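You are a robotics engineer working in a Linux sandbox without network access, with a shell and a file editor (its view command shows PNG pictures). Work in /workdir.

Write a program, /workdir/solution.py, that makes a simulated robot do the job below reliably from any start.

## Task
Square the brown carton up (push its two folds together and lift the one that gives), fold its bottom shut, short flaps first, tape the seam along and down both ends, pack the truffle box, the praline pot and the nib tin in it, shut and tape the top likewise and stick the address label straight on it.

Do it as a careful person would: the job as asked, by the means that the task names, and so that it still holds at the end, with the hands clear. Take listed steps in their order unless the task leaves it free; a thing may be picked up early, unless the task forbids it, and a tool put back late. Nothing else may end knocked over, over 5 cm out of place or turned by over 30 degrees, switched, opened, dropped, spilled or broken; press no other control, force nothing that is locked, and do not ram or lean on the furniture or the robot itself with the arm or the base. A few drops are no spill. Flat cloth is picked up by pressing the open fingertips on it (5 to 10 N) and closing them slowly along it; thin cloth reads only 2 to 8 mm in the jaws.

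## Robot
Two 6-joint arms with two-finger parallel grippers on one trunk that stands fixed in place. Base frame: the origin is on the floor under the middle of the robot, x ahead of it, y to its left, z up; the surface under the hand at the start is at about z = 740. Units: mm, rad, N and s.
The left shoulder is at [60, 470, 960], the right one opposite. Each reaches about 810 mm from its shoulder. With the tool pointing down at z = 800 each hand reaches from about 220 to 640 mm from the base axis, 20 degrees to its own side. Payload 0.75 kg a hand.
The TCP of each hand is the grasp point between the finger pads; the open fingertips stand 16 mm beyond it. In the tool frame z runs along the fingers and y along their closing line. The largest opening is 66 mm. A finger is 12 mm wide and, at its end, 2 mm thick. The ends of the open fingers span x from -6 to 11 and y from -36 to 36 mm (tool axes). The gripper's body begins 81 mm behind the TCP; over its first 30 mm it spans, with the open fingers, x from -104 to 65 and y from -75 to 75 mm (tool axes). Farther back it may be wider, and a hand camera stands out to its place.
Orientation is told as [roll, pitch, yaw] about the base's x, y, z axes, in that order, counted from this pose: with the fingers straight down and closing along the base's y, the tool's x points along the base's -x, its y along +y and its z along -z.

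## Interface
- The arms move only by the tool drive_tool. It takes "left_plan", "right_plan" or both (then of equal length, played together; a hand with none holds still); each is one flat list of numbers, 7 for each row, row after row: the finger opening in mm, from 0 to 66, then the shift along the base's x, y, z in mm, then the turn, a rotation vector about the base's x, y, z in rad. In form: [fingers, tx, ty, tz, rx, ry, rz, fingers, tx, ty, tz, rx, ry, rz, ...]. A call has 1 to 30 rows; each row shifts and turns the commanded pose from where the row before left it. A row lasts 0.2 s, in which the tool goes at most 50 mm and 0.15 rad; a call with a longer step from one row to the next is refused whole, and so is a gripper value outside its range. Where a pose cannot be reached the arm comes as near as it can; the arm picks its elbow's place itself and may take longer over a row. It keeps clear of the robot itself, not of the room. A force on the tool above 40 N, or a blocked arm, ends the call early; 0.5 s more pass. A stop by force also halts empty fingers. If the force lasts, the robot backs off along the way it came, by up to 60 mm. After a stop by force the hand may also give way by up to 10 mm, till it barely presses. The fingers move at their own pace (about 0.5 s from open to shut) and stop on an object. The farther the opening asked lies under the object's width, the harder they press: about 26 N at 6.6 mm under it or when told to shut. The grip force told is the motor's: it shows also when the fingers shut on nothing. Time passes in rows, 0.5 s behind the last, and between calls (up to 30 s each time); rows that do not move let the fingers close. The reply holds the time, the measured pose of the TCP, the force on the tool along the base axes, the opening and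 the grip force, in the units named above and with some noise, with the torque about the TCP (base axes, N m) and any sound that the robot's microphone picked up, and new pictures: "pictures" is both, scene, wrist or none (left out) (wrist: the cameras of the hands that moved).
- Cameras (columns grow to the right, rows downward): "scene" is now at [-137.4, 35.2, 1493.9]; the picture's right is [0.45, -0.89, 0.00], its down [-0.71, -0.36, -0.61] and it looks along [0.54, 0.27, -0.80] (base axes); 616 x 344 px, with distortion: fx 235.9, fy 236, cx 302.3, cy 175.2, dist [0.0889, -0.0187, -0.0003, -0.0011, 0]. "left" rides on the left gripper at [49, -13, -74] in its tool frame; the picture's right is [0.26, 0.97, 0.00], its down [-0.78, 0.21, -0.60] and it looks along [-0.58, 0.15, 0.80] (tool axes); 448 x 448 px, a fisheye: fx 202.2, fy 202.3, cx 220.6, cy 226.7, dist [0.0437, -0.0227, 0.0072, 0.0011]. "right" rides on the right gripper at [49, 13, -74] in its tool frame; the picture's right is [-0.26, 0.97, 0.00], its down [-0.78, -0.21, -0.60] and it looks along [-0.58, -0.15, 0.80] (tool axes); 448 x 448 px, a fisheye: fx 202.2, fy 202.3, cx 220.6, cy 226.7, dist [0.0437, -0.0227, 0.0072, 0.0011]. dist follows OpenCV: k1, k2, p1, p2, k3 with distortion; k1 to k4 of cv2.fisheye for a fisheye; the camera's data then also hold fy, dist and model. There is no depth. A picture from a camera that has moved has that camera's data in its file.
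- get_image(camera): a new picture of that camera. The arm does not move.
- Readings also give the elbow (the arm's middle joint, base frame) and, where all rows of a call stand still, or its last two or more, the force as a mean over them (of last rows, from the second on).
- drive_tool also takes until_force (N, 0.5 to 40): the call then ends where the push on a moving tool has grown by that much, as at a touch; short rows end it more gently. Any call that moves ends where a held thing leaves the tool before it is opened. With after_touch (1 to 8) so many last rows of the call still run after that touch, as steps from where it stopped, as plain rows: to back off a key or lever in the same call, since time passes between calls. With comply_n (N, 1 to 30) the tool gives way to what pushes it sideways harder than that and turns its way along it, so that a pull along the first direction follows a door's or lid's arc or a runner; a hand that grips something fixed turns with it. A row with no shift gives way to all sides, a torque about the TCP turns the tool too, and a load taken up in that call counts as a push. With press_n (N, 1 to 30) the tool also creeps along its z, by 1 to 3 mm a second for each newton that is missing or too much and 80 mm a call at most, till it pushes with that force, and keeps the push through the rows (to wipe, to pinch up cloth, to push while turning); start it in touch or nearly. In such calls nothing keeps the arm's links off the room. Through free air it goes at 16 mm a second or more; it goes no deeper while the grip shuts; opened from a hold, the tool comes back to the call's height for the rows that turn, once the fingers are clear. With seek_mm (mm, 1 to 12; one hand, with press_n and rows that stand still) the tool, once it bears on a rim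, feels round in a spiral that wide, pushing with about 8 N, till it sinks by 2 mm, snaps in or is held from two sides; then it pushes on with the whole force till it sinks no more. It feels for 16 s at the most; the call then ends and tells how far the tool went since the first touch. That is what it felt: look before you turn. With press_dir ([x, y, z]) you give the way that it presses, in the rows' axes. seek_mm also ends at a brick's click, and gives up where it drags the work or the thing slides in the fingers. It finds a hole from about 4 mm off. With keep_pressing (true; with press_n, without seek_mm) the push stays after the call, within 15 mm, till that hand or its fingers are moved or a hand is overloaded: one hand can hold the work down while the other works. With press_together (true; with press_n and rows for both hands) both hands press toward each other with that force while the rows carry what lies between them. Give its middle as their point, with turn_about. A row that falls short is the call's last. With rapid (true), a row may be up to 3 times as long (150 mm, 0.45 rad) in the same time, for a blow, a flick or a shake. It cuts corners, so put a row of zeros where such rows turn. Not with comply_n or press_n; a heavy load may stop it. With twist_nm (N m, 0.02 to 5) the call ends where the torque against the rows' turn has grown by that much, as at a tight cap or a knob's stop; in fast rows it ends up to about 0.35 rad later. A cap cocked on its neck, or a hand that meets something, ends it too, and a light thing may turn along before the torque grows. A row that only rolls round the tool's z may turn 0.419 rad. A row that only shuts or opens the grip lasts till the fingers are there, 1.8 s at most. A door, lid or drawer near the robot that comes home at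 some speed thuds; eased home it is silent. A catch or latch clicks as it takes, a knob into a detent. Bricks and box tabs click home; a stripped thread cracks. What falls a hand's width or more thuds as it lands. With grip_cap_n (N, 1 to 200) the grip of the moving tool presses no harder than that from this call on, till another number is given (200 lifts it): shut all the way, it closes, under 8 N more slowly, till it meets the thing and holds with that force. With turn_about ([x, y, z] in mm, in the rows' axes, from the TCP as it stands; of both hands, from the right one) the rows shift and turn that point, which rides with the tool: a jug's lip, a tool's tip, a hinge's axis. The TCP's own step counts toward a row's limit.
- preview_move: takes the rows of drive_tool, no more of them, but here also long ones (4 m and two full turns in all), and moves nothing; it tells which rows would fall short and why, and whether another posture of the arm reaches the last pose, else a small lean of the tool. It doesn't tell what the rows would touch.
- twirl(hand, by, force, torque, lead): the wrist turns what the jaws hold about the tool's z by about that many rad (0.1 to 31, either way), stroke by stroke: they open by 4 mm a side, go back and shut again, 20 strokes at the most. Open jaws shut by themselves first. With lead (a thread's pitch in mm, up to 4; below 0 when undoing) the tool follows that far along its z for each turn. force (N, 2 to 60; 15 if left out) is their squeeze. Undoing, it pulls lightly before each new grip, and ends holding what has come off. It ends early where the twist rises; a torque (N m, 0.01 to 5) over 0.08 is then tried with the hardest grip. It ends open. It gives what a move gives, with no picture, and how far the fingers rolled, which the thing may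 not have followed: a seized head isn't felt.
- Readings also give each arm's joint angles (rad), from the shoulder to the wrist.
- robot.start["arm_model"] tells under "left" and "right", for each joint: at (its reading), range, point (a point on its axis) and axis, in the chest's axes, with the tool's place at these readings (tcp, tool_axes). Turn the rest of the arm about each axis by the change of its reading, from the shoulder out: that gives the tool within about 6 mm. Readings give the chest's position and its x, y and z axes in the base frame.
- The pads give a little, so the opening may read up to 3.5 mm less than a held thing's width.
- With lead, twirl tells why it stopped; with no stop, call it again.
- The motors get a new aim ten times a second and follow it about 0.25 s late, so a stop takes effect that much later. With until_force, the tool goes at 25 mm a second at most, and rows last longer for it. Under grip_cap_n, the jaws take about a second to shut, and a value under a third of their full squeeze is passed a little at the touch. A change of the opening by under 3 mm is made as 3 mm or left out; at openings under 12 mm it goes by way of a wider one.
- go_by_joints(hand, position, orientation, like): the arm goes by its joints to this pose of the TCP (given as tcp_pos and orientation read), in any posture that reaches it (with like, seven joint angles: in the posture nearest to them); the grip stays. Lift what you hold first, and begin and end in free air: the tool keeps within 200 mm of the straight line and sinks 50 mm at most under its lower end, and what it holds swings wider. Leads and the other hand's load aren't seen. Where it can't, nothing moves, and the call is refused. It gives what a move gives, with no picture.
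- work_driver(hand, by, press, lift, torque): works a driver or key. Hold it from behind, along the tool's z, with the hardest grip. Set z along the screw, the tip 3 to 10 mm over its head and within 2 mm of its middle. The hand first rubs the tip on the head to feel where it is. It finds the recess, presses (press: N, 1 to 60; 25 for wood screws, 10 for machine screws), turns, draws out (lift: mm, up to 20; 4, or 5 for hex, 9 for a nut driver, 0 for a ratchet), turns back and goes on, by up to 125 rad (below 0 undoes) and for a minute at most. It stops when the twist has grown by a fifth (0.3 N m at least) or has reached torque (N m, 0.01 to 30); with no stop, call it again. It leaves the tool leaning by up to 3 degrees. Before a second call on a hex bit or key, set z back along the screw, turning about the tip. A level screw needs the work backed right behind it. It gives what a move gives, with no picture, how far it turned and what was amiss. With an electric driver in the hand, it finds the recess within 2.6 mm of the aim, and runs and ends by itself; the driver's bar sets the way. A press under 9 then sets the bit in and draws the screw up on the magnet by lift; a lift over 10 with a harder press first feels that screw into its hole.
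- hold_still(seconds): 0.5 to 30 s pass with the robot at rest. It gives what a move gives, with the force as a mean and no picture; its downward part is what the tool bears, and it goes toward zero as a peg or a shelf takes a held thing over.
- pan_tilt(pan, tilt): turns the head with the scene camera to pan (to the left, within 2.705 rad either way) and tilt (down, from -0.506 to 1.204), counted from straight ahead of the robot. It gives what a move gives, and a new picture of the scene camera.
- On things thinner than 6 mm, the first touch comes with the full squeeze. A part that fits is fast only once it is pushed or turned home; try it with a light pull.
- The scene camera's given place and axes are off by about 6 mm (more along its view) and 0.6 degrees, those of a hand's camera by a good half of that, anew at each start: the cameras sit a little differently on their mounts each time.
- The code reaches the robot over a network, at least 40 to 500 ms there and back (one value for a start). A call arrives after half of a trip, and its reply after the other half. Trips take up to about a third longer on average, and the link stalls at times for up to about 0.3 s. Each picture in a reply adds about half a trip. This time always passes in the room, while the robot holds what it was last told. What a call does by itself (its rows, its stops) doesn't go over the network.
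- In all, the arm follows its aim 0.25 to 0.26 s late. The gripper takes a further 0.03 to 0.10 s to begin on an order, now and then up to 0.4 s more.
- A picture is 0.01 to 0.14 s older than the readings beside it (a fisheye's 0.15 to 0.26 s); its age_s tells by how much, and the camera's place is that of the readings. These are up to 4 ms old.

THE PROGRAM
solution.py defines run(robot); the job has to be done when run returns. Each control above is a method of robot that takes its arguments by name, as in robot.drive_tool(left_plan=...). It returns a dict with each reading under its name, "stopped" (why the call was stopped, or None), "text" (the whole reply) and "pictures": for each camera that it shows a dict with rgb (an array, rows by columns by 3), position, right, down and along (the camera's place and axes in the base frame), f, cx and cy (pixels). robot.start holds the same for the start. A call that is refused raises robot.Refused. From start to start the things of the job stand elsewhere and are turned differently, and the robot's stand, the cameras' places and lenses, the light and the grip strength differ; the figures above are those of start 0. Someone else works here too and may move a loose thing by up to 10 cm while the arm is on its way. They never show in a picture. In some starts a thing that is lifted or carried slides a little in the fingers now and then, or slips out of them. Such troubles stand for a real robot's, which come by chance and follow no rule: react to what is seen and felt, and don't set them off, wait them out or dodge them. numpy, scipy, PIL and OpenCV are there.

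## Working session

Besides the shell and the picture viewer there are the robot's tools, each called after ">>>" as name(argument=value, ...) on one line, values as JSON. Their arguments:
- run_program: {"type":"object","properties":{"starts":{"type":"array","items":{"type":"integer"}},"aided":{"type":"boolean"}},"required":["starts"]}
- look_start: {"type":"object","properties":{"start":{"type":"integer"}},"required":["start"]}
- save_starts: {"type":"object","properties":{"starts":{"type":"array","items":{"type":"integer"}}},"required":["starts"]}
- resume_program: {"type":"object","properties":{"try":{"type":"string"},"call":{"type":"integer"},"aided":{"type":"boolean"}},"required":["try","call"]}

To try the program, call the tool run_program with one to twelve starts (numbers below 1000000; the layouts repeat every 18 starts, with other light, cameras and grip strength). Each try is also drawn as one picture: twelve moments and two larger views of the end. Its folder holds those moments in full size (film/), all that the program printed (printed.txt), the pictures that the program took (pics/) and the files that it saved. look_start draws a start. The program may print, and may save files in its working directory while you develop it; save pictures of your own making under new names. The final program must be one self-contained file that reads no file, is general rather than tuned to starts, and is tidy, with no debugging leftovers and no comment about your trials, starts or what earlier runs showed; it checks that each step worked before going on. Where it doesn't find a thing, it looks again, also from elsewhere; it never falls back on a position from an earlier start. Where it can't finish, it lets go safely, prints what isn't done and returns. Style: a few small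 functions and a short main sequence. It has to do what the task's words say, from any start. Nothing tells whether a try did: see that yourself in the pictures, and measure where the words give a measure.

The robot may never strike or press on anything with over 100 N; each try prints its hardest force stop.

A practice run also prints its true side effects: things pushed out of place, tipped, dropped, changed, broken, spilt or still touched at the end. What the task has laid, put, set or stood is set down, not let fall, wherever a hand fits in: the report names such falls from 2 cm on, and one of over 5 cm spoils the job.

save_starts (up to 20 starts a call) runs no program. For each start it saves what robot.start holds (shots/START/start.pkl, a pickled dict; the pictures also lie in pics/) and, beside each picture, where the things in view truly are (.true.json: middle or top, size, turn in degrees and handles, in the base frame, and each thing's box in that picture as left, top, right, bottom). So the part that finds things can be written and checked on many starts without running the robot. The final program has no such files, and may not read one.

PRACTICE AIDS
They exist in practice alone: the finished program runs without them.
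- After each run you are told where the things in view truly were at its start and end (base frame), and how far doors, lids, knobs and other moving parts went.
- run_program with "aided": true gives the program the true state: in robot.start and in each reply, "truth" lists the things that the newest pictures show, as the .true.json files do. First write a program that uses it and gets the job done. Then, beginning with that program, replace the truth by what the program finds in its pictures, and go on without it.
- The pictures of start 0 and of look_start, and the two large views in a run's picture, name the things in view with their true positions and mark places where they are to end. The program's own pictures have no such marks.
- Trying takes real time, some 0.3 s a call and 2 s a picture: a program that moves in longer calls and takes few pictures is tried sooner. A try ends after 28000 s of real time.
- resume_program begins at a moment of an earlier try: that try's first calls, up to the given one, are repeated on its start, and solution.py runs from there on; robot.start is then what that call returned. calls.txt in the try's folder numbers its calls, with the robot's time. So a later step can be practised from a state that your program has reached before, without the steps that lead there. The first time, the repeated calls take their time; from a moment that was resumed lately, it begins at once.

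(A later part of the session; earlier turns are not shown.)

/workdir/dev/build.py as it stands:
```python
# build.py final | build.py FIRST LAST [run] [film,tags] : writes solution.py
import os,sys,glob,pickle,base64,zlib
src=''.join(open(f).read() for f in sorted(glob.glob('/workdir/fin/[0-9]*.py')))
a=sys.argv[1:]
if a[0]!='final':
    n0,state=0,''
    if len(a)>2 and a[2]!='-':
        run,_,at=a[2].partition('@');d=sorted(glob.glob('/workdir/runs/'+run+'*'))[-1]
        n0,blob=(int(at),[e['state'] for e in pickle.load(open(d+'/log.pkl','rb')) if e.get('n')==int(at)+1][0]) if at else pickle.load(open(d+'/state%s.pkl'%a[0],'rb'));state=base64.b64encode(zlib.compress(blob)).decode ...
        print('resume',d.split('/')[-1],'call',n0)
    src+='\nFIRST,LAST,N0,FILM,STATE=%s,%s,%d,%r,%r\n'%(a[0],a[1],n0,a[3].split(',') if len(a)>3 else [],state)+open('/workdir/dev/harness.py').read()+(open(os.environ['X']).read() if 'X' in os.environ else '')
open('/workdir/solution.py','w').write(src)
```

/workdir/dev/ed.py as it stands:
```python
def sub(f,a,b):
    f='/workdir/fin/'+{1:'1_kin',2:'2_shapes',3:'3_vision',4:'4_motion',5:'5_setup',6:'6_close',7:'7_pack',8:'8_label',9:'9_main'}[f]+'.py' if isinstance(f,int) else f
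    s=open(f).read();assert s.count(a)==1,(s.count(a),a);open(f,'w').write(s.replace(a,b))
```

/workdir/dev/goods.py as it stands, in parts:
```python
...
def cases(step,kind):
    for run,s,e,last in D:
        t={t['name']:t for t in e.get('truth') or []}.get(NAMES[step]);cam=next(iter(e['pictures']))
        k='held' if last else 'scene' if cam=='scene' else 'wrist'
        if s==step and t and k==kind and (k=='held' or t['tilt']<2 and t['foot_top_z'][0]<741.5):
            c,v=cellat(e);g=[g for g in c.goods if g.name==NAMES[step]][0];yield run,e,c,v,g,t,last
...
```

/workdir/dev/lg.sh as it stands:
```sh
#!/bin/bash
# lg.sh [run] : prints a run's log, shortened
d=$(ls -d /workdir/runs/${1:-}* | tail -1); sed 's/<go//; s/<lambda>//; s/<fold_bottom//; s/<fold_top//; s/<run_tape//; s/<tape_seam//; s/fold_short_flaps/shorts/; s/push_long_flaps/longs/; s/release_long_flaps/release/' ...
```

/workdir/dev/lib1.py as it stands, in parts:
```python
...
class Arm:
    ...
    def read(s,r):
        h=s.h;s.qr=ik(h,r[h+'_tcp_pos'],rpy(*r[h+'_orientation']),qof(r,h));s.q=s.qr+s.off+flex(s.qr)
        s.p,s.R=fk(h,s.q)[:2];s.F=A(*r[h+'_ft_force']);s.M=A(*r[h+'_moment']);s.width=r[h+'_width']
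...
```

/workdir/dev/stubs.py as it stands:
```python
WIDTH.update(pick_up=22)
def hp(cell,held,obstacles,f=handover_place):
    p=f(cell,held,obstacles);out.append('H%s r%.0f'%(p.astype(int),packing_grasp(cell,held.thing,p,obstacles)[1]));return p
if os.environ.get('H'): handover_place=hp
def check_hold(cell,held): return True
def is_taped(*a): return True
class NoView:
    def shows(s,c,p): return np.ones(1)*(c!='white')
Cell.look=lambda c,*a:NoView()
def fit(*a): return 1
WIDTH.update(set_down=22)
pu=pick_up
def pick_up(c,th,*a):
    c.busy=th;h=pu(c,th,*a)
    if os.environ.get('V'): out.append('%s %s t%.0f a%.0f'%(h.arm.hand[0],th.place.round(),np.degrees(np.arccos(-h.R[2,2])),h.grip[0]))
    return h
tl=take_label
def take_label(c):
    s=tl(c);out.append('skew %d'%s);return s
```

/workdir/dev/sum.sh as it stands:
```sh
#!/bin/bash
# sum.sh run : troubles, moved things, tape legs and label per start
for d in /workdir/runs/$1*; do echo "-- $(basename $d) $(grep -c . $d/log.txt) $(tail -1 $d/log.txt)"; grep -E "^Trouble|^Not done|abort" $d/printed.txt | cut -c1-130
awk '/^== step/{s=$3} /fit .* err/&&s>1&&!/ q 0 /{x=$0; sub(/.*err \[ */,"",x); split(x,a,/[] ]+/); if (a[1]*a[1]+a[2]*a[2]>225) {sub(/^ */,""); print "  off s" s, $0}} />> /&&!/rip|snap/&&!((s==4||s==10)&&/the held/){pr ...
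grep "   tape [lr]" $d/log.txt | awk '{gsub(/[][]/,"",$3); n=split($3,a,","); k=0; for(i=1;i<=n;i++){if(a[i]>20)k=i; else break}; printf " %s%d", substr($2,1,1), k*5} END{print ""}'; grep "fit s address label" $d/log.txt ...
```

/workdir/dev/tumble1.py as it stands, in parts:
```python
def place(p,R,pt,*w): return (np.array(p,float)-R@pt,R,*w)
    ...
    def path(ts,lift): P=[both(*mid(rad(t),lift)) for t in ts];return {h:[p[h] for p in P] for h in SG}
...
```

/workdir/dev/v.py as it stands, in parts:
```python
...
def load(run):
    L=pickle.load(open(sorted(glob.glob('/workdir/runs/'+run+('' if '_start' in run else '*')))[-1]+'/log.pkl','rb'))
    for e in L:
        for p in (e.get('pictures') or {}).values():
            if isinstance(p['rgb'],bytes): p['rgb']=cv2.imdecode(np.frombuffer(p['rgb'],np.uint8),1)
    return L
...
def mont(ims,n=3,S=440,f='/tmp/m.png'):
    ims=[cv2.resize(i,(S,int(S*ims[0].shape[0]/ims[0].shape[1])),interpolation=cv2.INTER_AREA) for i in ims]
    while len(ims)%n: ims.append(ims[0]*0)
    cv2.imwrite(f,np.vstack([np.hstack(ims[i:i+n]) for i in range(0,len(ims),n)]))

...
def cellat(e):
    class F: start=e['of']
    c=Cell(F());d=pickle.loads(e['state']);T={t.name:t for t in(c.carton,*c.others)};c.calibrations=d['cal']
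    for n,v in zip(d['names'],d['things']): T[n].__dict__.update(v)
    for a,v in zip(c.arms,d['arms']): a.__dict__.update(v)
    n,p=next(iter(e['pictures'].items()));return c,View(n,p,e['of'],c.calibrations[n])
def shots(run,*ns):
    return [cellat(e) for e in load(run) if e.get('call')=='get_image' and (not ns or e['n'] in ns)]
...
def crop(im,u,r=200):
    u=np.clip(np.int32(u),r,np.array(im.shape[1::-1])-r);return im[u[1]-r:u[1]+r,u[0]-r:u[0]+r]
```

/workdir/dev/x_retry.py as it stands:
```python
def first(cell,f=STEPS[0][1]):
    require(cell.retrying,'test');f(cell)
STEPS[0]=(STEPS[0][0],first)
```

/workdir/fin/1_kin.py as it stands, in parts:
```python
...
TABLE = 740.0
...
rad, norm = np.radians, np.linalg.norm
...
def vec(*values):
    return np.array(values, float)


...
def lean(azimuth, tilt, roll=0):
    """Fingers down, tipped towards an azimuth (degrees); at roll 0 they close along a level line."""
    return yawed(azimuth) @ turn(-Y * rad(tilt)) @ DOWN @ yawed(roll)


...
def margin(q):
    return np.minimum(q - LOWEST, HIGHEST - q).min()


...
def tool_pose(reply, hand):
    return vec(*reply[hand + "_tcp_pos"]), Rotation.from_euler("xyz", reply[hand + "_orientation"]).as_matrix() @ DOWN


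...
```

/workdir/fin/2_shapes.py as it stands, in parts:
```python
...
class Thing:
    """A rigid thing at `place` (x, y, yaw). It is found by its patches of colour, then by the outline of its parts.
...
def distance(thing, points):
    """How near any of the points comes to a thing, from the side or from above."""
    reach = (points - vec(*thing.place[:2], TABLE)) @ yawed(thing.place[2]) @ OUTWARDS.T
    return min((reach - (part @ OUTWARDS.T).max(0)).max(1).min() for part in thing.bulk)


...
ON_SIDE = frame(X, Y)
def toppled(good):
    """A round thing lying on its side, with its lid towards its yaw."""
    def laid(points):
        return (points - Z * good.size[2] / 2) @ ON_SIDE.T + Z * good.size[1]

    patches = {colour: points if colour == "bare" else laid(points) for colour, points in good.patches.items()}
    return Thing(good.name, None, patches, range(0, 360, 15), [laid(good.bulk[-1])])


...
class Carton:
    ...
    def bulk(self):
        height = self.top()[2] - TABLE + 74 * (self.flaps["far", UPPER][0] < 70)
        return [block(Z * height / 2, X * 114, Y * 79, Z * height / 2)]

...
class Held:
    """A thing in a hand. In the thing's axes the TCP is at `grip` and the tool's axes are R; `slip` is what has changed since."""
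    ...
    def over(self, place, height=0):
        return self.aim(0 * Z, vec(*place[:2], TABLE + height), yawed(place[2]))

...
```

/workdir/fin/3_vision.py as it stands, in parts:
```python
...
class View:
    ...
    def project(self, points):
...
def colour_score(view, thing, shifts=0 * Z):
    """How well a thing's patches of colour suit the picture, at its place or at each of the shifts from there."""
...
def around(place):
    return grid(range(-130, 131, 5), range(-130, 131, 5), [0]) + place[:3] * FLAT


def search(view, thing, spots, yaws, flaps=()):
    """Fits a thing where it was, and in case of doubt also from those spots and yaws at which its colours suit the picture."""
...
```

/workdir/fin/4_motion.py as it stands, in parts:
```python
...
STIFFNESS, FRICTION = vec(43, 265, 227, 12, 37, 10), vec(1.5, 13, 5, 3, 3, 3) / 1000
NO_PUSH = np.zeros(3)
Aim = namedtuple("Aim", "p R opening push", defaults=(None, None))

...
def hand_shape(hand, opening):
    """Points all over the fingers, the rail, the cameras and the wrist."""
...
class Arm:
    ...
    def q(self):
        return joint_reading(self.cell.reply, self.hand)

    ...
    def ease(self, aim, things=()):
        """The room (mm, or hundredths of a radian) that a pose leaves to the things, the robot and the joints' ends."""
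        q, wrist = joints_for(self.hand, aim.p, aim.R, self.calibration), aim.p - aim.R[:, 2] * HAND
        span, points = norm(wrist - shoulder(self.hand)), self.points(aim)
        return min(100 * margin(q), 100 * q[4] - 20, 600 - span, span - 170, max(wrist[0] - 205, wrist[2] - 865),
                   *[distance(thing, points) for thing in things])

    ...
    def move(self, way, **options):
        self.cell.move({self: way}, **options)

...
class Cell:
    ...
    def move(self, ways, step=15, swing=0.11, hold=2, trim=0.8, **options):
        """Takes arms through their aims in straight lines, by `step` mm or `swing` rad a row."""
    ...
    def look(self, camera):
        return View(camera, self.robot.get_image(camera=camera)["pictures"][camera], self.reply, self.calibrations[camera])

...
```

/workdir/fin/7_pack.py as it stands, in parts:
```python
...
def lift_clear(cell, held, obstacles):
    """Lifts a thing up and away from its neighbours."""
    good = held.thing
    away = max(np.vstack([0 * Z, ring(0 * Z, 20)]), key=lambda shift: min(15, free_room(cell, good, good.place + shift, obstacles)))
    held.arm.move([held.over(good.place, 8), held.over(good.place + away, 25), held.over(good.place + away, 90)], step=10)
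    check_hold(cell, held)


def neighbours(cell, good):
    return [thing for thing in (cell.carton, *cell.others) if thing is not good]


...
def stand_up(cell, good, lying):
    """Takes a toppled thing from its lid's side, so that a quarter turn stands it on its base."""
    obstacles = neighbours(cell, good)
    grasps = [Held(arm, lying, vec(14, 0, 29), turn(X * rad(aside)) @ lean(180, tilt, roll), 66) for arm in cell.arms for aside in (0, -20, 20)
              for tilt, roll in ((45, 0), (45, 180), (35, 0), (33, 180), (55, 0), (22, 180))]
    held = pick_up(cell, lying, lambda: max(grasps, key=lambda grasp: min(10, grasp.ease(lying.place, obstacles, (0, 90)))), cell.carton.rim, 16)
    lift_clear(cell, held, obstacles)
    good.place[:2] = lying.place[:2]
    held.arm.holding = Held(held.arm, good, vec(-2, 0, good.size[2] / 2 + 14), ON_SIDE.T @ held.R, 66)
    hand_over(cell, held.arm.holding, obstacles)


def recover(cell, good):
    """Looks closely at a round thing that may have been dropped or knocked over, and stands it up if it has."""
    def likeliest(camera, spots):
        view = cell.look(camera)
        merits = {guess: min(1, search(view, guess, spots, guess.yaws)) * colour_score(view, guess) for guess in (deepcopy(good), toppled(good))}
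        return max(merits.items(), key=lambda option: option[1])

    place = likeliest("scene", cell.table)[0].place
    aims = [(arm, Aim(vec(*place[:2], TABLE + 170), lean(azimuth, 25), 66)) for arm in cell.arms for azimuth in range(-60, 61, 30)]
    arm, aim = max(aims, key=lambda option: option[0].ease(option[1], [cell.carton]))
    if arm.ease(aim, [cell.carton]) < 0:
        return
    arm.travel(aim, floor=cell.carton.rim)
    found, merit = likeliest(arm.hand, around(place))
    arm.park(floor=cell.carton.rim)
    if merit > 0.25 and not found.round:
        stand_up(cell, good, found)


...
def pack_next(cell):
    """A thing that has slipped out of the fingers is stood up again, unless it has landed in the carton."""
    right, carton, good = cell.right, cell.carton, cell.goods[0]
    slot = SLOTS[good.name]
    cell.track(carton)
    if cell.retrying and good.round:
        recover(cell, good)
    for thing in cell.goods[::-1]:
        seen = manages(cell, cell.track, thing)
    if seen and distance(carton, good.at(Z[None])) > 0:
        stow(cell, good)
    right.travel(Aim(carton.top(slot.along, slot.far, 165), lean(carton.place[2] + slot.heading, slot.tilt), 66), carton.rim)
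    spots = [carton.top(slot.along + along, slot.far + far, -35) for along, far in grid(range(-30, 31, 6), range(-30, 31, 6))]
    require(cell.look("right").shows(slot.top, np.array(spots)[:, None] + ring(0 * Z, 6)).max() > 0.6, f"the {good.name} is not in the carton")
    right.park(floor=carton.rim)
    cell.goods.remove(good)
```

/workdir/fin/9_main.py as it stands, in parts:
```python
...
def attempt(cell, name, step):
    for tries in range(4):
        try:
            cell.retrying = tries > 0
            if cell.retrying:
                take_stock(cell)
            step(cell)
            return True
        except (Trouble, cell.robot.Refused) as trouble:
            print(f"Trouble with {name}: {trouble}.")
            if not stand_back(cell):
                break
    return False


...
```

```bash
cd /workdir; bash dev/sum.sh 085; bash dev/lg.sh 085_start33 | awk '/== step 7/{f=1} f' | grep -v "fit s carton" | head -50 | cut -c1-140
```

```text
-- 085_start32 623 == end call 632 cpu 30
 l40 r40 l40 r40
  632 fit s address label [419,-142,124] q 71 err [-6.5 -3.2  0.1] z840
-- 085_start33 431 == end call 387 cpu 73
Trouble with packing the truffle box: a pose is out of reach.
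Trouble with packing the truffle box: a pose is out of reach.
Trouble with packing the truffle box: the truffle box does not stay in its place.
Trouble with packing the truffle box: the truffle box does not stay in its place.
Not done: packing the truffle box, packing the praline pot, packing the nib tin, folding the top, taping the top, sticking the lab
  s4    >> stopped in row 4 (right hand): the held thing left the tool; the commanded pose is now the measured one
  s4    >> stopped in row 4 (right hand): the held thing left the tool; the commanded pose is now the measured one
  s7    >> left hand out of reach, approached as far as the arm can: row 1 (row 1: the arm would meet the robot's b
  s7    >> left hand out of reach, approached as far as the arm can: row 1 (row 1: the arm would meet the robot's b
  off s7 353 fit s truffle box [494,163,-75] q 37 err [ 14.9 -45.6   7.3] z805
  off s7 354 fit s truffle box [490,161,-80] q 36 err [ 11.4 -48.4   2.2] z805
  off s7 354 fit s truffle box [535,223,17] q 93 err [ 55.8  14.3 -80.9] z805
  s7     held = pick_up(cell, good, left_grasp, 890, slot.squeeze)
  s7     held = pick_up(cell, good, left_grasp, 890, slot.squeeze)
 l40 r40
  67 fit s address label [563,146,0] q 100 err [-2.  -4.3 -0. ] z815
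-- 085_start34 688 == end call 658 cpu 54
Trouble with packing the truffle box: stopped in row 11 (right hand): the held thing left the tool; the commanded pose is now the 
Trouble with taping the top: stopped in row 6 (right hand): the held thing left the tool; the commanded pose is now the measured o
  s4    >> stopped in row 4 (right hand): the held thing left the tool; the commanded pose is now the measured one
  s7    >> stopped in row 11 (right hand): the held thing left the tool; the commanded pose is now the measured one
  s7    >> stopped in row 11 (right hand): the held thing left the tool; the commanded pose is now the measured one
  s7 <run_path>.Trouble: stopped in row 11 (right hand): the held thing left the tool; the commanded pose is now the mea
  s10    >> stopped in row 4 (right hand): the held thing left the tool; the commanded pose is now the measured one
  s11    >> stopped in row 6 (right hand): the held thing left the tool; the commanded pose is now the measured one
  s11    >> stopped in row 6 (right hand): the held thing left the tool; the commanded pose is now the measured one
  s11 <run_path>.Trouble: stopped in row 6 (right hand): the held thing left the tool; the commanded pose is now the mea
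 l40 r40 l40 r40
  658 fit s address label [423,-150,125] q 69 err [-8.  -0.8 -0.2] z840
-- 085_start37 625 == end call 626 cpu 35
  off s2 104 fit s carton [444,-215,87,88] q 22 err [ -3.1 -38.3  -0.   -4.4] z819
  s4    >> stopped in row 4 (right hand): the held thing left the tool; the commanded pose is now the measured one
  s10    >> stopped in row 5 (right hand): the held thing left the tool; the commanded pose is now the measured one
 l40 r40 l40 r40
  626 fit s address label [421,-146,124] q 71 err [-3.3  3.5  0. ] z840
-- 085_start41 638 == end call 636 cpu 28
 l35 r60 l35 r65
  636 fit s address label [417,-136,126] q 69 err [1.5 1.5 0.8] z840
-- 085_start49 640 == end call 643 cpu 32
  s7       held [100] slip [0,-6,0,-2,1,0] vs truth [1,1,0] tilt 8
 l35 r35 l35 r40
  643 fit s address label [417,-139,123] q 69 err [-1.4 -0.2  0.1] z840
== step 7 packing the truffle box call 287 cpu 17
  289 fit s nib tin [350,286,0] q 97 err [ 0.4 -3.5  0. ] z776
  290 fit s praline pot [336,161,0] q 100 err [-0.4 -3.   0. ] z773
  291 fit s truffle box [486,152,-83] q 100 err [ 1.4 -4.3  0.2] z757
292 travel<pick_up L[483,198,850] e[2,1,5] F[-4,3,1] w57.8 
  293 fit l truffle box [486,153,-83] q 100 err [ 1.2 -3.4 -0. ] z757
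294 pick_up<stow L[481,197,816] e[0,0,1] F[1,-1,2] w57.8 
  295 fit l truffle box [486,153,-83] q 100 err [ 1.2 -3.   0. ] z757
296 pick_up<stow L[479,199,797] e[-1,1,-1] F[-1,0,4] w57.8 
297 pick_up<stow L[481,197,770] e[0,-1,0] F[1,0,2] w57.8 
298 pick_up<stow L[481,198,769] e[0,0,-1] F[3,-1,3] w43.9 
299 lift_clear<stow L[460,199,860] e[-1,1,0] F[1,0,-5] w43.9 
      held [100] slip [0,-1,-1,-2,-1,1] vs truth [1,-4,-1] tilt 0
301 travel<set_down L[312,70,876] e[0,0,0] F[-3,7,-1] w43.9 
302 travel<set_down L[266,39,865] e[1,-1,0] F[-2,7,0] w43.9 
      held [100] slip [0,-1,0,-1,-1,1] vs truth [1,-1,-1] tilt 1
304 set_down<hand_over L[265,39,817] e[0,-1,1] F[0,-2,2] w43.9 
305 set_down<hand_over L[266,41,792] e[1,1,-1] F[0,-2,2] w43.9 
   >> left hand out of reach, approached as far as the arm can: row 1 (row 1: the arm would meet the robot's body; short by 5.0 mm and 0.0 r
306 set_down<hand_over L[266,41,792] e[1,1,14] F[0,-1,1] w43.9 
    ~~~~~~~~~^^^^^^^^^^^^^^^^^^^^^^^^^^^^^^^^^^^^^^^^^^^^^^^^^^^^^^^^^^^^^^^^^^^^^^^^^^
  File "solution.py", line 717, in play
    require(let_go, self.reply["stopped"] or "a pose is out of reach")
    ~~~~~~~^^^^^^^^^^^^^^^^^^^^^^^^^^^^^^^^^^^^^^^^^^^^^^^^^^^^^^^^^^^
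  File "solution.py", line 25, in require
    raise Trouble(complaint)
<run_path>.Trouble: a pose is out of reach

307 manages<stand_back R[319,-427,1072] e[1,2,2] F[4,1,3] w66.0 
308 travel<park R[323,-429,1057] e[3,1,-3] F[0,0,2] w66.0 
309 travel<set_down L[406,109,973] e[0,-3,6] F[-6,6,-2] w43.9 
310 travel<set_down L[481,194,854] e[0,-3,4] F[-4,2,1] w43.9 
311 set_down<put_back L[479,194,794] e[-2,-4,1] F[0,-1,3] w43.9 
312 set_down<put_back L[482,201,776] e[1,3,-2] F[-2,1,1] w43.9 
313 set_down<put_back L[483,200,774] e[2,2,3] F[-2,2,4] w44.2 
314 set_down<put_back L[482,199,773] e[2,1,2] F[2,-1,3] w58.1 
315 set_down<put_back L[481,199,852] e[0,1,1] F[0,0,-4] w58.1 
316 manages<stand_back L[481,199,853] e[0,0,1] F[2,-2,-4] w66.0 
317 travel<park L[318,429,1070] e[-2,-1,10] F[5,-2,2] w66.0 
== step 7 packing the truffle box call 318 cpu 34
  320 fit s nib tin [351,285,0] q 97 err [ 0.5 -3.8  0. ] z776
  321 fit s praline pot [335,161,0] q 100 err [-0.7 -2.8  0. ] z773
  322 fit s truffle box [489,152,-83] q 104 err [ 0.9 -4.6  0.1] z757
323 travel<pick_up L[483,196,847] e[0,-1,2] F[-6,4,1] w58.1 
  324 fit l truffle box [489,154,-83] q 100 err [ 0.8 -3.4 -0.4] z757
325 pick_up<stow L[483,196,816] e[0,-3,1] F[2,0,3] w58.1 
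  326 fit l truffle box [489,154,-83] q 100 err [ 0.7 -3.3 -0.3] z757
327 pick_up<stow L[481,199,796] e[-2,1,-2] F[-3,2,3] w58.1 
328 pick_up<stow L[482,199,768] e[-1,1,-2] F[-4,3,4] w58.1 
329 pick_up<stow L[484,198,769] e[1,0,-1] F[-4,2,1] w43.9 
```

```bash
cd /workdir && bash dev/lg.sh 085_start33 | awk '/^ *330 /{f=1} f' | grep -v -E "fit s carton|^ +[~^]|File|raise|require" | head -26 | cut -c1-140; grep -h "would meet" runs/0[5-8]*/log.txt | cut -c1-220 | sort | uniq -c | sort -rn | head -5; cat > /tmp/t3.py <<'EOF'
exec(open('dev/v.py').read())
L=load('085_start33')
for e in L:
    if e.get('n') in(305,306): 
        p,R=tool_pose(e,'left');P=p+hand_shape('left',44)@R.T;d=np.maximum(P[:,0]-178,P[:,2]-833);i=d.argmin();print(p,R[:,2],R[:,0],'wrist',p-200*R[:,2],d.min(),P[i],hand_shape('left',44)[i],e['left_elbow'])
EOF
python3 /tmp/t3.py
```

```text
330 lift_clear<stow L[467,199,862] e[3,0,2] F[2,-1,-5] w43.9 
      held [100] slip [0,-1,-1,-1,-1,1] vs truth [1,-4,-1] tilt 0
332 travel<set_down L[335,104,899] e[2,1,1] F[-4,6,-1] w43.9 
333 travel<set_down L[266,41,867] e[1,1,2] F[-1,6,0] w43.9 
      held [100] slip [0,0,0,-2,-1,1] vs truth [2,-1,-2] tilt 1
335 set_down<hand_over L[265,39,816] e[0,-1,0] F[0,-1,3] w43.9 
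   >> left hand out of reach, approached as far as the arm can: row 1 (row 1: the arm would meet the robot's body; short by 4.0 mm and 0.0 r
336 set_down<hand_over L[265,40,812] e[0,0,19] F[0,0,2] w43.9 
<run_path>.Trouble: a pose is out of reach

337 manages<stand_back R[322,-430,1059] e[0,0,5] F[5,1,3] w66.0 
338 travel<park R[321,-430,1062] e[1,0,2] F[-3,-1,-4] w66.0 
339 travel<set_down L[365,104,990] e[0,-2,4] F[2,-4,-3] w43.9 
340 travel<set_down L[489,195,882] e[0,-2,2] F[-4,1,0] w43.9 
341 travel<set_down L[484,196,852] e[1,-2,2] F[-2,1,3] w43.9 
342 set_down<put_back L[488,202,794] e[4,3,1] F[-2,0,2] w44.2 
343 set_down<put_back L[487,200,780] e[4,2,2] F[2,1,3] w44.2 
344 set_down<put_back L[481,193,773] e[-2,-5,2] F[0,0,6] w43.9 
345 set_down<put_back L[481,193,772] e[-3,-5,1] F[0,0,2] w58.1 
346 set_down<put_back L[478,194,851] e[-5,-5,0] F[-1,0,-5] w58.1 
347 manages<stand_back L[477,192,851] e[-1,-2,1] F[6,-3,-4] w66.0 
348 travel<park L[316,429,1069] e[-4,-1,9] F[4,-1,2] w66.0 
== step 7 packing the truffle box call 349 cpu 50
  351 fit s nib tin [350,286,0] q 95 err [ 0.3 -3.2  0. ] z776
  352 fit s praline pot [335,161,0] q 100 err [-0.6 -2.8  0. ] z773
  353 fit s truffle box [494,163,-75] q 37 err [ 14.9 -45.6   7.3] z805
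      2    >> left hand out of reach, approached as far as the arm can: row 1 (row 1: the arm would meet the robot's body; short by 5.0 mm and 0.0 rad)
      1    >> left hand out of reach, approached as far as the arm can: row 4 (row 4: the arm would meet the robot's body; short by 6.0 mm and 0.0 rad)
      1    >> left hand out of reach, approached as far as the arm can: row 3 (row 3: the arm would meet the robot's body; short by 5.0 mm and 0.0 rad)
      1    >> left hand out of reach, approached as far as the arm can: row 17 (row 17: the arm would meet the robot's body; short by 11.0 mm and 0.017 rad)
      1    >> left hand out of reach, approached as far as the arm can: row 16 (row 16: the arm would meet the robot's body; short by 28.0 mm and 0.052 rad)
[266.   32.9 795.2] [ 0.47 -0.01 -0.88] [-0.87  0.14 -0.47] wrist [172.2   34.85 971.83] 2.1503750513175532 [180.15  15.73 817.74] [ 62. -27. -60.] [116.2, 254.0, 1169.0]
[265.9  33.1 794.9] [ 0.47 -0.01 -0.88] [-0.87  0.14 -0.46] wrist [172.45  34.99 971.72] 2.095010175038965 [180.1   15.92 817.6 ] [ 62. -27. -60.] [116.2, 254.0, 1169.0]
```

```bash
cd /workdir && cat > /tmp/t3.py <<'EOF'
exec(open('dev/v.py').read())
L=load('085_start33');ims=[]
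for e in L:
    if e.get('n') in(322,334,349,353):
        t={t['name']:t for t in e['truth']}.get('truffle box');print(e['n'],e['tag'],{k:t[k] for k in('centre','yaw','tilt','foot_top_z')} if t else None)
        c,v=cellat(e);im=cv2.resize(v.picture['rgb'][:,:,::-1],None,fx=4,fy=4,interpolation=cv2.INTER_CUBIC)
        ims.append(crop(im,v.project(vec(480,190,780))*4,220) if v.name=='scene' else v.picture['rgb'][:,:,::-1])
mont(ims,4,320)
EOF
python3 /tmp/t3.py; grep -E "^3(3[7-9]|4[0-9]) " runs/085_start33/calls.txt | tr '\n' ';'
```

```text
322 track<manages {'centre': [488.0, 157.0, 757.0], 'yaw': 97.0, 'tilt': 0, 'foot_top_z': [740.0, 774.0]}
334 check_hold<set_down {'centre': [311.0, 44.0, 856.0], 'yaw': -180.0, 'tilt': 1, 'foot_top_z': [837.0, 874.0]}
349 take_stock<attempt {'centre': [479.0, 209.0, 805.0], 'yaw': 98.0, 'tilt': 90, 'foot_top_z': [740.0, 870.0]}
353 track<manages {'centre': [479.0, 209.0, 805.0], 'yaw': 98.0, 'tilt': 90, 'foot_top_z': [740.0, 870.0]}
337 803.5 s drive_tool;338 804.7 s drive_tool;339 811.5 s drive_tool;340 818.4 s drive_tool;341 819.6 s drive_tool;342 822.6 s drive_tool;343 824.6 s drive_tool;344 826.6 s drive_tool;345 828.4 s drive_tool;346 831.0 s drive_tool;347 832.4 s drive_tool;348 837.8 s drive_tool;349 838.0 s get_image;
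```

View /tmp/m.png

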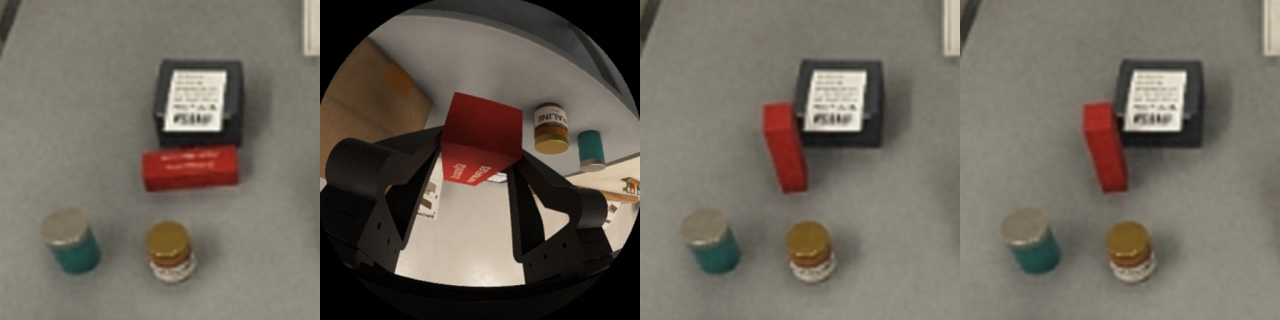

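```bash
cd /workdir && bash dev/lg.sh 085_start34 | grep -v -E "fit s carton|^ +[~^]|File|raise|require|Trouble|^$" > /tmp/l; grep -B7 -A16 "row 11 (right" /tmp/l | cut -c1-130; echo; grep -B6 -A22 "row 6 (right hand): the held" /tmp/l | tail -29 | cut -c1-130
```

```text
313 travel<pick_up R[312,89,849] e[-1,4,4] F[-2,-4,2] w57.7 
  314 fit r truffle box [310,54,89] q 72 err [-8.8 -2.8 -1. ] z757
315 pick_up<stow R[312,83,816] e[1,1,1] F[1,1,3] w57.7 
  316 fit r truffle box [310,53,88] q 61 err [-9.1 -4.5 -1.6] z757
317 pick_up<stow R[312,80,798] e[1,0,0] F[0,1,3] w57.7 
318 pick_up<stow R[310,79,767] e[-1,-1,-3] F[0,-2,2] w57.7 
319 pick_up<stow R[309,78,767] e[-2,-2,-3] F[-5,-8,2] w44.0 
   >> stopped in row 11 (right hand): the held thing left the tool; the commanded pose is now the measured one
320 lift_clear<stow R[310,80,858] e[-1,0,-2] F[0,0,0] w17.9 
321 manages<stand_back L[320,430,1071] e[0,0,2] F[3,0,2] w65.9 
322 travel<park L[322,429,1056] e[2,-1,-4] F[0,0,3] w65.9 
323 manages<stand_back R[313,83,865] e[2,3,7] F[2,1,-5] w30.0 
324 travel<park R[321,-425,1081] e[1,5,21] F[6,2,2] w30.0 
== step 7 packing the truffle box call 325 cpu 33
  327 fit s nib tin [413,338,0] q 88 err [-5.8 -0.9 -0. ] z776
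  328 fit s praline pot [426,99,0] q 100 err [-7.1 -0.8  0. ] z773
  329 fit s truffle box [313,78,91] q 100 err [-6.4 -0.5  0. ] z757
330 travel<pick_up R[313,115,865] e[1,8,20] F[0,2,4] w58.0 
  331 fit r truffle box [311,76,91] q 72 err [-8.4 -2.8  0.3] z757
332 pick_up<stow R[309,105,818] e[-1,1,3] F[1,1,3] w58.0 
  333 fit r truffle box [310,74,90] q 61 err [-8.8 -4.5 -1.2] z757
334 pick_up<stow R[310,103,800] e[0,0,2] F[0,2,3] w58.0 
335 pick_up<stow R[310,101,767] e[0,-2,-3] F[-2,-5,3] w58.0 
336 pick_up<stow R[312,102,768] e[1,-1,-2] F[0,0,3] w44.0 

  513 fit r tape gun [497,-524,15] q 70 err [-9.1  0.4  0.4] z769
514 pick_up<take_gun R[461,-551,809] e[-1,0,-1] F[2,-2,3] w49.7 
  515 fit r tape gun [498,-523,16] q 68 err [-8.1  1.1  0.5] z769
516 pick_up<take_gun R[464,-549,793] e[1,1,0] F[-1,2,3] w49.7 
517 pick_up<take_gun R[460,-549,762] e[-3,1,-3] F[-3,2,4] w49.7 
518 pick_up<take_gun R[462,-551,763] e[-1,0,-2] F[-1,-1,0] w21.8 
   >> stopped in row 6 (right hand): the held thing left the tool; the commanded pose is now the measured one
519 take_gun R[467,-550,816] e[4,0,-9] F[-1,0,0] w0.0 
520 manages<stand_back L[324,430,1062] e[3,-2,-4] F[-5,1,-4] w30.0 
521 travel<park L[323,429,1060] e[3,-1,0] F[5,-1,3] w30.0 
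522 manages<stand_back R[468,-551,817] e[0,0,2] F[-1,-1,-5] w30.0 
523 travel<park R[322,-432,1071] e[2,-2,11] F[1,0,-4] w30.0 
== step 11 taping the top call 524 cpu 48
525 travel<pick_up R[468,-553,846] e[5,-3,6] F[1,0,3] w50.0 
  526 fit r tape gun [496,-521,16] q 65 err [-9.   1.3  0.5] z769
527 pick_up<take_gun R[463,-549,811] e[2,-1,1] F[2,0,2] w50.0 
  528 fit r tape gun [496,-521,15] q 66 err [-8.8  1.1  0.4] z769
529 pick_up<take_gun R[460,-548,792] e[-1,1,-1] F[-3,0,4] w50.0 
530 pick_up<take_gun R[460,-548,764] e[-1,0,-1] F[-4,1,4] w50.0 
531 pick_up<take_gun R[461,-548,764] e[0,0,-1] F[-6,1,4] w21.8 
532 take_gun R[464,-547,828] e[3,1,3] F[3,-2,-10] w21.8 
      held [100] slip [0,-6,2,2,0,-2] roller [-437,0,-14] vs truth [7,8,2]
534 travel<come_to L[387,-155,906] e[2,-4,-4] F[-4,6,1] w65.9 
536 hold_down L[388,-153,889] e[3,-2,1] F[0,0,4] w65.9 
537 hold_down L[386,-150,855] e[1,1,1] F[3,-6,16] w65.9 
539 travel R[592,-433,1057] e[5,4,17] F[-5,2,-7] w21.8 
540 travel R[597,-430,970] e[5,4,15] F[-4,1,-2] w21.8 
      held [100] slip [0,-6,1,3,0,0] roller [-165,-11,51] vs truth [4,8,-1]
542 roll R[589,-428,939] e[3,2,0] F[12,-4,-8] w21.8 
```

```bash
cd /workdir && cat > /tmp/e.py <<'EOF'
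exec(open('dev/ed.py').read())
sub(4,'''        return min(100 * margin(q), 100 * q[4] - 20, 600 - span, span - 170, max(wrist[0] - 205, wrist[2] - 865),
                   *[distance(thing, points) for thing in things])''','''        deck = min(((points - DECK_EDGE)[:, ::2].max(1) - 10).min(), ((wrist - DECK_EDGE)[::2] - (27, 32)).max())
        return min(100 * margin(q), 100 * q[4] - 20, 600 - span, span - 170, deck, *[distance(thing, points) for thing in things])''')
sub(4,'''NO_PUSH = np.zeros(3)
''','''NO_PUSH, DECK_EDGE = np.zeros(3), vec(178, 0, 833)
''')
sub(7,'''    held.arm.move([held.over(good.place, 8), held.over(good.place + away, 25), held.over(good.place + away, 90)], step=10)
''','''    way = [held.over(good.place, 8), held.over(good.place + away, 25), held.over(good.place + away, 90)]
    good.place += away
    held.arm.move(way, step=10)
''')
sub(2,'''    """A round thing lying on its side, with its lid towards its yaw."""
    def laid(points):
        return (points - Z * good.size[2] / 2) @ ON_SIDE.T + Z * good.size[1]
''','''    """The same thing after it has fallen over, with its top towards its yaw."""
    def laid(points):
        return (points - Z * good.size[2] / 2) @ ON_SIDE.T + Z * good.size[0]
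''')
sub(7,'''    obstacles = neighbours(cell, good)
    grasps = [Held(arm, lying, vec(14, 0, 29), turn''','''    obstacles, grip = neighbours(cell, good), vec(good.size[2] / 5, 0, 2 * good.size[0] - 25)
    grasps = [Held(arm, lying, grip, turn''')
sub(7,'''Held(held.arm, good, vec(-2, 0, good.size[2] / 2 + 14), ON_SIDE.T @ held.R, 66)''','''Held(held.arm, good, (grip - Z * good.size[0]) @ ON_SIDE + Z * good.size[2] / 2, ON_SIDE.T @ held.R, 66)''')
sub(7,'''"""Takes a toppled thing from its lid's side''','''"""Takes a toppled thing from its top's side''')
sub(7,'''    """Looks closely at a round thing that may have been dropped or knocked over, and stands it up if it has."""
    def likeliest(camera, spots):
        view = cell.look(camera)
        merits = {guess: min(1, search(view, guess, spots, guess.yaws)) * colour_score(view, guess) for guess in (deepcopy(good), toppled(good))}
''','''    """Looks closely at a thing that may have been dropped or knocked over, and stands it up if it has."""
    upright, lying = deepcopy(good), toppled(good)

    def likeliest(camera, spots):
        view = cell.look(camera)
        merits = {guess: min(1, search(view, guess, spots, guess.yaws)) * colour_score(view, guess) for guess in (upright, lying)}
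''')
sub(7,'''    if merit > 0.25 and not found.round:
        stand_up(cell, good, found)''','''    if merit > 0.25 and found is lying:
        stand_up(cell, good, lying)''')
sub(7,'if cell.retrying and good.round:','if cell.retrying:')
sub(7,'Aim(vec(*place[:2], TABLE + 170), lean(azimuth, 25), 66)','Aim(vec(*place[:2], TABLE + 116 + 2 * good.size[0]), lean(azimuth, 25), 66)')
sub(2,'''Thing(good.name, None, patches, range(0, 360, 15), [laid(good.bulk[-1])])''','''Thing(good.name, None if good.round else good.colour, patches, range(0, 360, 15), [laid(good.bulk[-1])])''')
EOF
python3 /tmp/e.py; cat > /tmp/t3.py <<'EOF'
exec(open('dev/goods.py').read())
def merits(v,g,spots):
    st,ly=deepcopy(g),toppled(g);return [(min(1,search(v,x,spots,x.yaws)),colour_score(v,x),x.place.round()) for x in(st,ly)]
for c,v in shots('085_start33',349):
    print(merits(v,c.goods[0],c.table))
for kind in('scene','wrist'):
    o=[];seen=set()
    for run,e,c,v,g,t,_ in cases(7,kind):
        if run in seen: continue
        seen.add(run);m=merits(v,g,c.table if kind=='scene' else around(vec(*t['centre'])))
        o.append([*m[0][:2],*m[1][:2],np.prod(m[1][:2])-np.prod(m[0][:2]),norm(m[0][2][:2]-t['centre'][:2])])
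    o=np.array(o);print(kind,len(o),'min',o.min(0),'median',np.median(o,0),'max',o.max(0))
EOF
timeout 500 python3 /tmp/t3.py > /tmp/c & (SKIP=7 L=12 timeout 500 python3 dev/dry2.py 15 0 4 11 6 9 13 | sed -E 's/[LR]jump=[-0-9]*\([a-z_:0-9]*\)//g' | cut -c1-250); wait; cat /tmp/c
```

```text
15 Llabel=6(pick_up:215)  Lq5=4(fold_short_flaps:28)  skew 5 
0  Lq5=4(fold_short_flaps:28)  skew 5 
4  Lq5=4(fold_short_flaps:28)  skew -45 Llim=5(lay_label:61q6) Lcarton=1(take_label:33) 
11  Lq5=4(fold_short_flaps:28)  skew 5 
6  Lq5=4(fold_short_flaps:28)  skew -45 Llim=5(lay_label:61q6) Lcarton=5(take_label:31) 
9  Lq5=4(fold_short_flaps:28) Rlim=8(pick_up:215q4)  skew 30 
13  Lq5=4(fold_short_flaps:28)  skew 5 
[(np.float64(0.9285714285714286), np.float32(0.9090237), array([535., 223.,  17.])), (1, np.float32(0.91637987), array([480., 205.,  96.]))]
scene 16 min [ 0.94  0.89  0.16  0.5  -0.87  1.  ] median [ 1.    0.93  0.35  0.57 -0.72  4.3 ] max [ 1.    0.97  0.9   0.9  -0.14  7.81]
wrist 16 min [ 0.86  0.85  0.22  0.6  -0.83  1.  ] median [ 1.    0.99  0.34  0.74 -0.69  3.8 ] max [ 1.    1.    0.64  0.82 -0.5   6.4 ]
```

```bash
cd /workdir && X=dev/x_retry.py python3 dev/build.py 7 9 085_start33@348 && python3 -c "import ast;ast.parse(open('solution.py').read())"
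```

```text
resume 085_start33 call 348
```

>>> resume_program(try="085_start33", call=348, aided=true)

```text
start 33: the program ran to its end; ended at 1190 s after 164 calls; force stops 0; side effects: none; picture: runs/086_start33/film.png
truly, at the start (base frame, mm): brown carton middle [430.0, -105.0, 742.0], turned -90.0 degrees; truffle box middle [485.0, 156.0, 757.0], turned 97.0 degrees; brown carton inside top [388.0, -105.0, 818.0], turned -90.0 degrees; praline pot middle [336.0, 164.0, 773.0], turned -71.0 degrees; nib tin middle [350.0, 289.0, 776.0], turned 134.0 degrees; address label middle [565.0, 150.0, 815.0], turned -90.0 degrees; brown carton front bottom flap middle [344.0, -105.0, 742.0], turned to 0.0 degrees (shut 90.0, open 0.0); brown carton left bottom flap middle [348.0, -70.0, 748.0], turned to 0.0 degrees (shut 90.0, open 0.0); brown carton back bottom flap middle [344.0, -255.0, 751.0], turned to 0.0 degrees (shut 90.0, open 0.0); brown carton left wall middle [430.0, -70.0, 748.0], turned to 2.0 degrees (shut 90.0, open 0.0); label feeder middle [591.0, 150.0, 777.0], turned -90.0 degrees; brown carton back wall middle [430.0, -255.0, 751.0], turned to 178.0 degrees (shut 90.0, open 0.0); brown carton left top flap middle [512.0, -70.0, 748.0], turned to 0.0 degrees (shut 90.0, open 0.0); brown carton front top flap middle [516.0, -105.0, 742.0], turned to 0.0 degrees (shut 90.0, open 0.0); brown carton back top flap middle [516.0, -255.0, 751.0], turned to 0.0 degrees (shut 90.0, open 0.0)
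truly, at the end (base frame, mm): brown carton middle [455.0, -119.0, 790.0], turned -55.0 degrees; truffle box middle [403.0, -178.0, 763.0], turned 35.0 degrees; praline pot middle [400.0, -119.0, 781.0], turned -100.0 degrees; nib tin middle [346.0, -156.0, 783.0], turned -80.0 degrees; address label middle [565.0, 150.0, 815.0], turned -90.0 degrees; brown carton back top flap middle [330.0, -208.0, 876.0], turned to 1.0 degrees (shut 90.0, open 0.0); brown carton right top flap middle [456.0, -255.0, 872.0], turned to 0.0 degrees (shut 90.0, open 0.0); brown carton right wall middle [456.0, -255.0, 790.0], turned to 89.5 degrees (shut 90.0, open 0.0); brown carton back wall middle [329.0, -208.0, 790.0], turned to 90.5 degrees (shut 90.0, open 0.0); red tape gun middle [455.0, -574.0, 769.0], turned 11.0 degrees; brown carton front top flap middle [454.0, -119.0, 876.0], turned to 0.6 degrees (shut 90.0, open 0.0); brown carton right bottom flap middle [434.0, -224.0, 746.0], turned to 89.9 degrees (shut 90.0, open 0.0); brown carton left top flap middle [328.0, -72.0, 872.0], turned to -0.5 degrees (shut 90.0, open 0.0)
truly, parts that move: brown carton front bottom flap turns from 90 (shut) to 0 (open) degrees: 0 at the start, 0 to 90.3 on the way, 90.1 at the end; brown carton left bottom flap turns from 90 (shut) to 0 (open) degrees: 0 at the start, 0 to 146 on the way, 89.9 at the end; brown carton back bottom flap turns from 90 (shut) to 0 (open) degrees: 0 at the start, -0.5 to 90.3 on the way, 90.2 at the end; brown carton left wall turns from 90 (shut) to 0 (open) degrees: 2 at the start, 2 to 135 on the way, 89.5 at the end; brown carton back wall turns from 90 (shut) to 0 (open) degrees: 178 at the start, 45 to 178 on the way, 90.5 at the end; brown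 carton left top flap turns from 90 (shut) to 0 (open) degrees: 0 at the start, -0.5 to 0 on the way, -0.5 at the end; brown carton front top flap turns from 90 (shut) to 0 (open) degrees: 0 at the start, -0.3 to 3.3 on the way, 0.6 at the end; brown carton back top flap turns from 90 (shut) to 0 (open) degrees: 0 at the start, -1.1 to 1.5 on the way, 1 at the end
Trouble with packing the truffle box: test.
```

```bash
cd /workdir; cat > dev/gunend.py <<'EOF'
exec(open('dev/v.py').read())
for pat in sys.argv[1:]:
  for d in sorted(glob.glob('runs/'+pat+'*')):
    L=pickle.load(open(d+'/log.pkl','rb'));G=[];step=0
    for e in L:
        if 'step' in e: step=e['step'];continue
        for t in e.get('truth') or []:
            if t['name']=='red tape gun' and abs(t['centre'][2]-769)<1.5 and t['tilt']<3:
                g=(*t['centre'][:2],t['yaw'])
                if not G or norm(vec(*g)-G[-1][1])>4: G.append((step,vec(*g)))
    print(os.path.basename(d),G[0][1],*['s%d%s'%(s,(g-G[0][1]).astype(int)) for s,g in G[1:]])
EOF
python3 dev/gunend.py 085 081_start2
```

```text
085_start32 [ 482. -527.    8.] s5[  1 -58   1] s11[1 4 2]
085_start33 [ 454. -516.   10.] s5[  0 -58   1]
085_start34 [ 504. -466.   10.] s5[  2 -58   5] s11[  1 -54   4] s11[1 6 4]
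085_start37 [ 504. -466.   10.] s5[  3 -60   0] s11[ 4  1 -1]
085_start41 [ 622. -460.   -6.] s5[ 1  0 -6] s5[  1 -57 -17] s11[  3   3 -20]
085_start49 [ 504. -454.   18.] s5[  3 -60   0] s11[4 1 1]
081_start20 [ 559. -443.   17.] s5[  1 -60   0] s11[3 1 0]
081_start21 [ 618. -479.    0.] s5[-2  3  9] s5[  2 -60   1] s11[ -1 -56  10] s11[ 4  0 17]
081_start23 [ 621. -461.   -6.] s5[ 3 -2 -8] s5[  1 -62  14]
081_start25 [ 490. -492.   24.] s5[  3 -60   0] s11[3 1 0]
```

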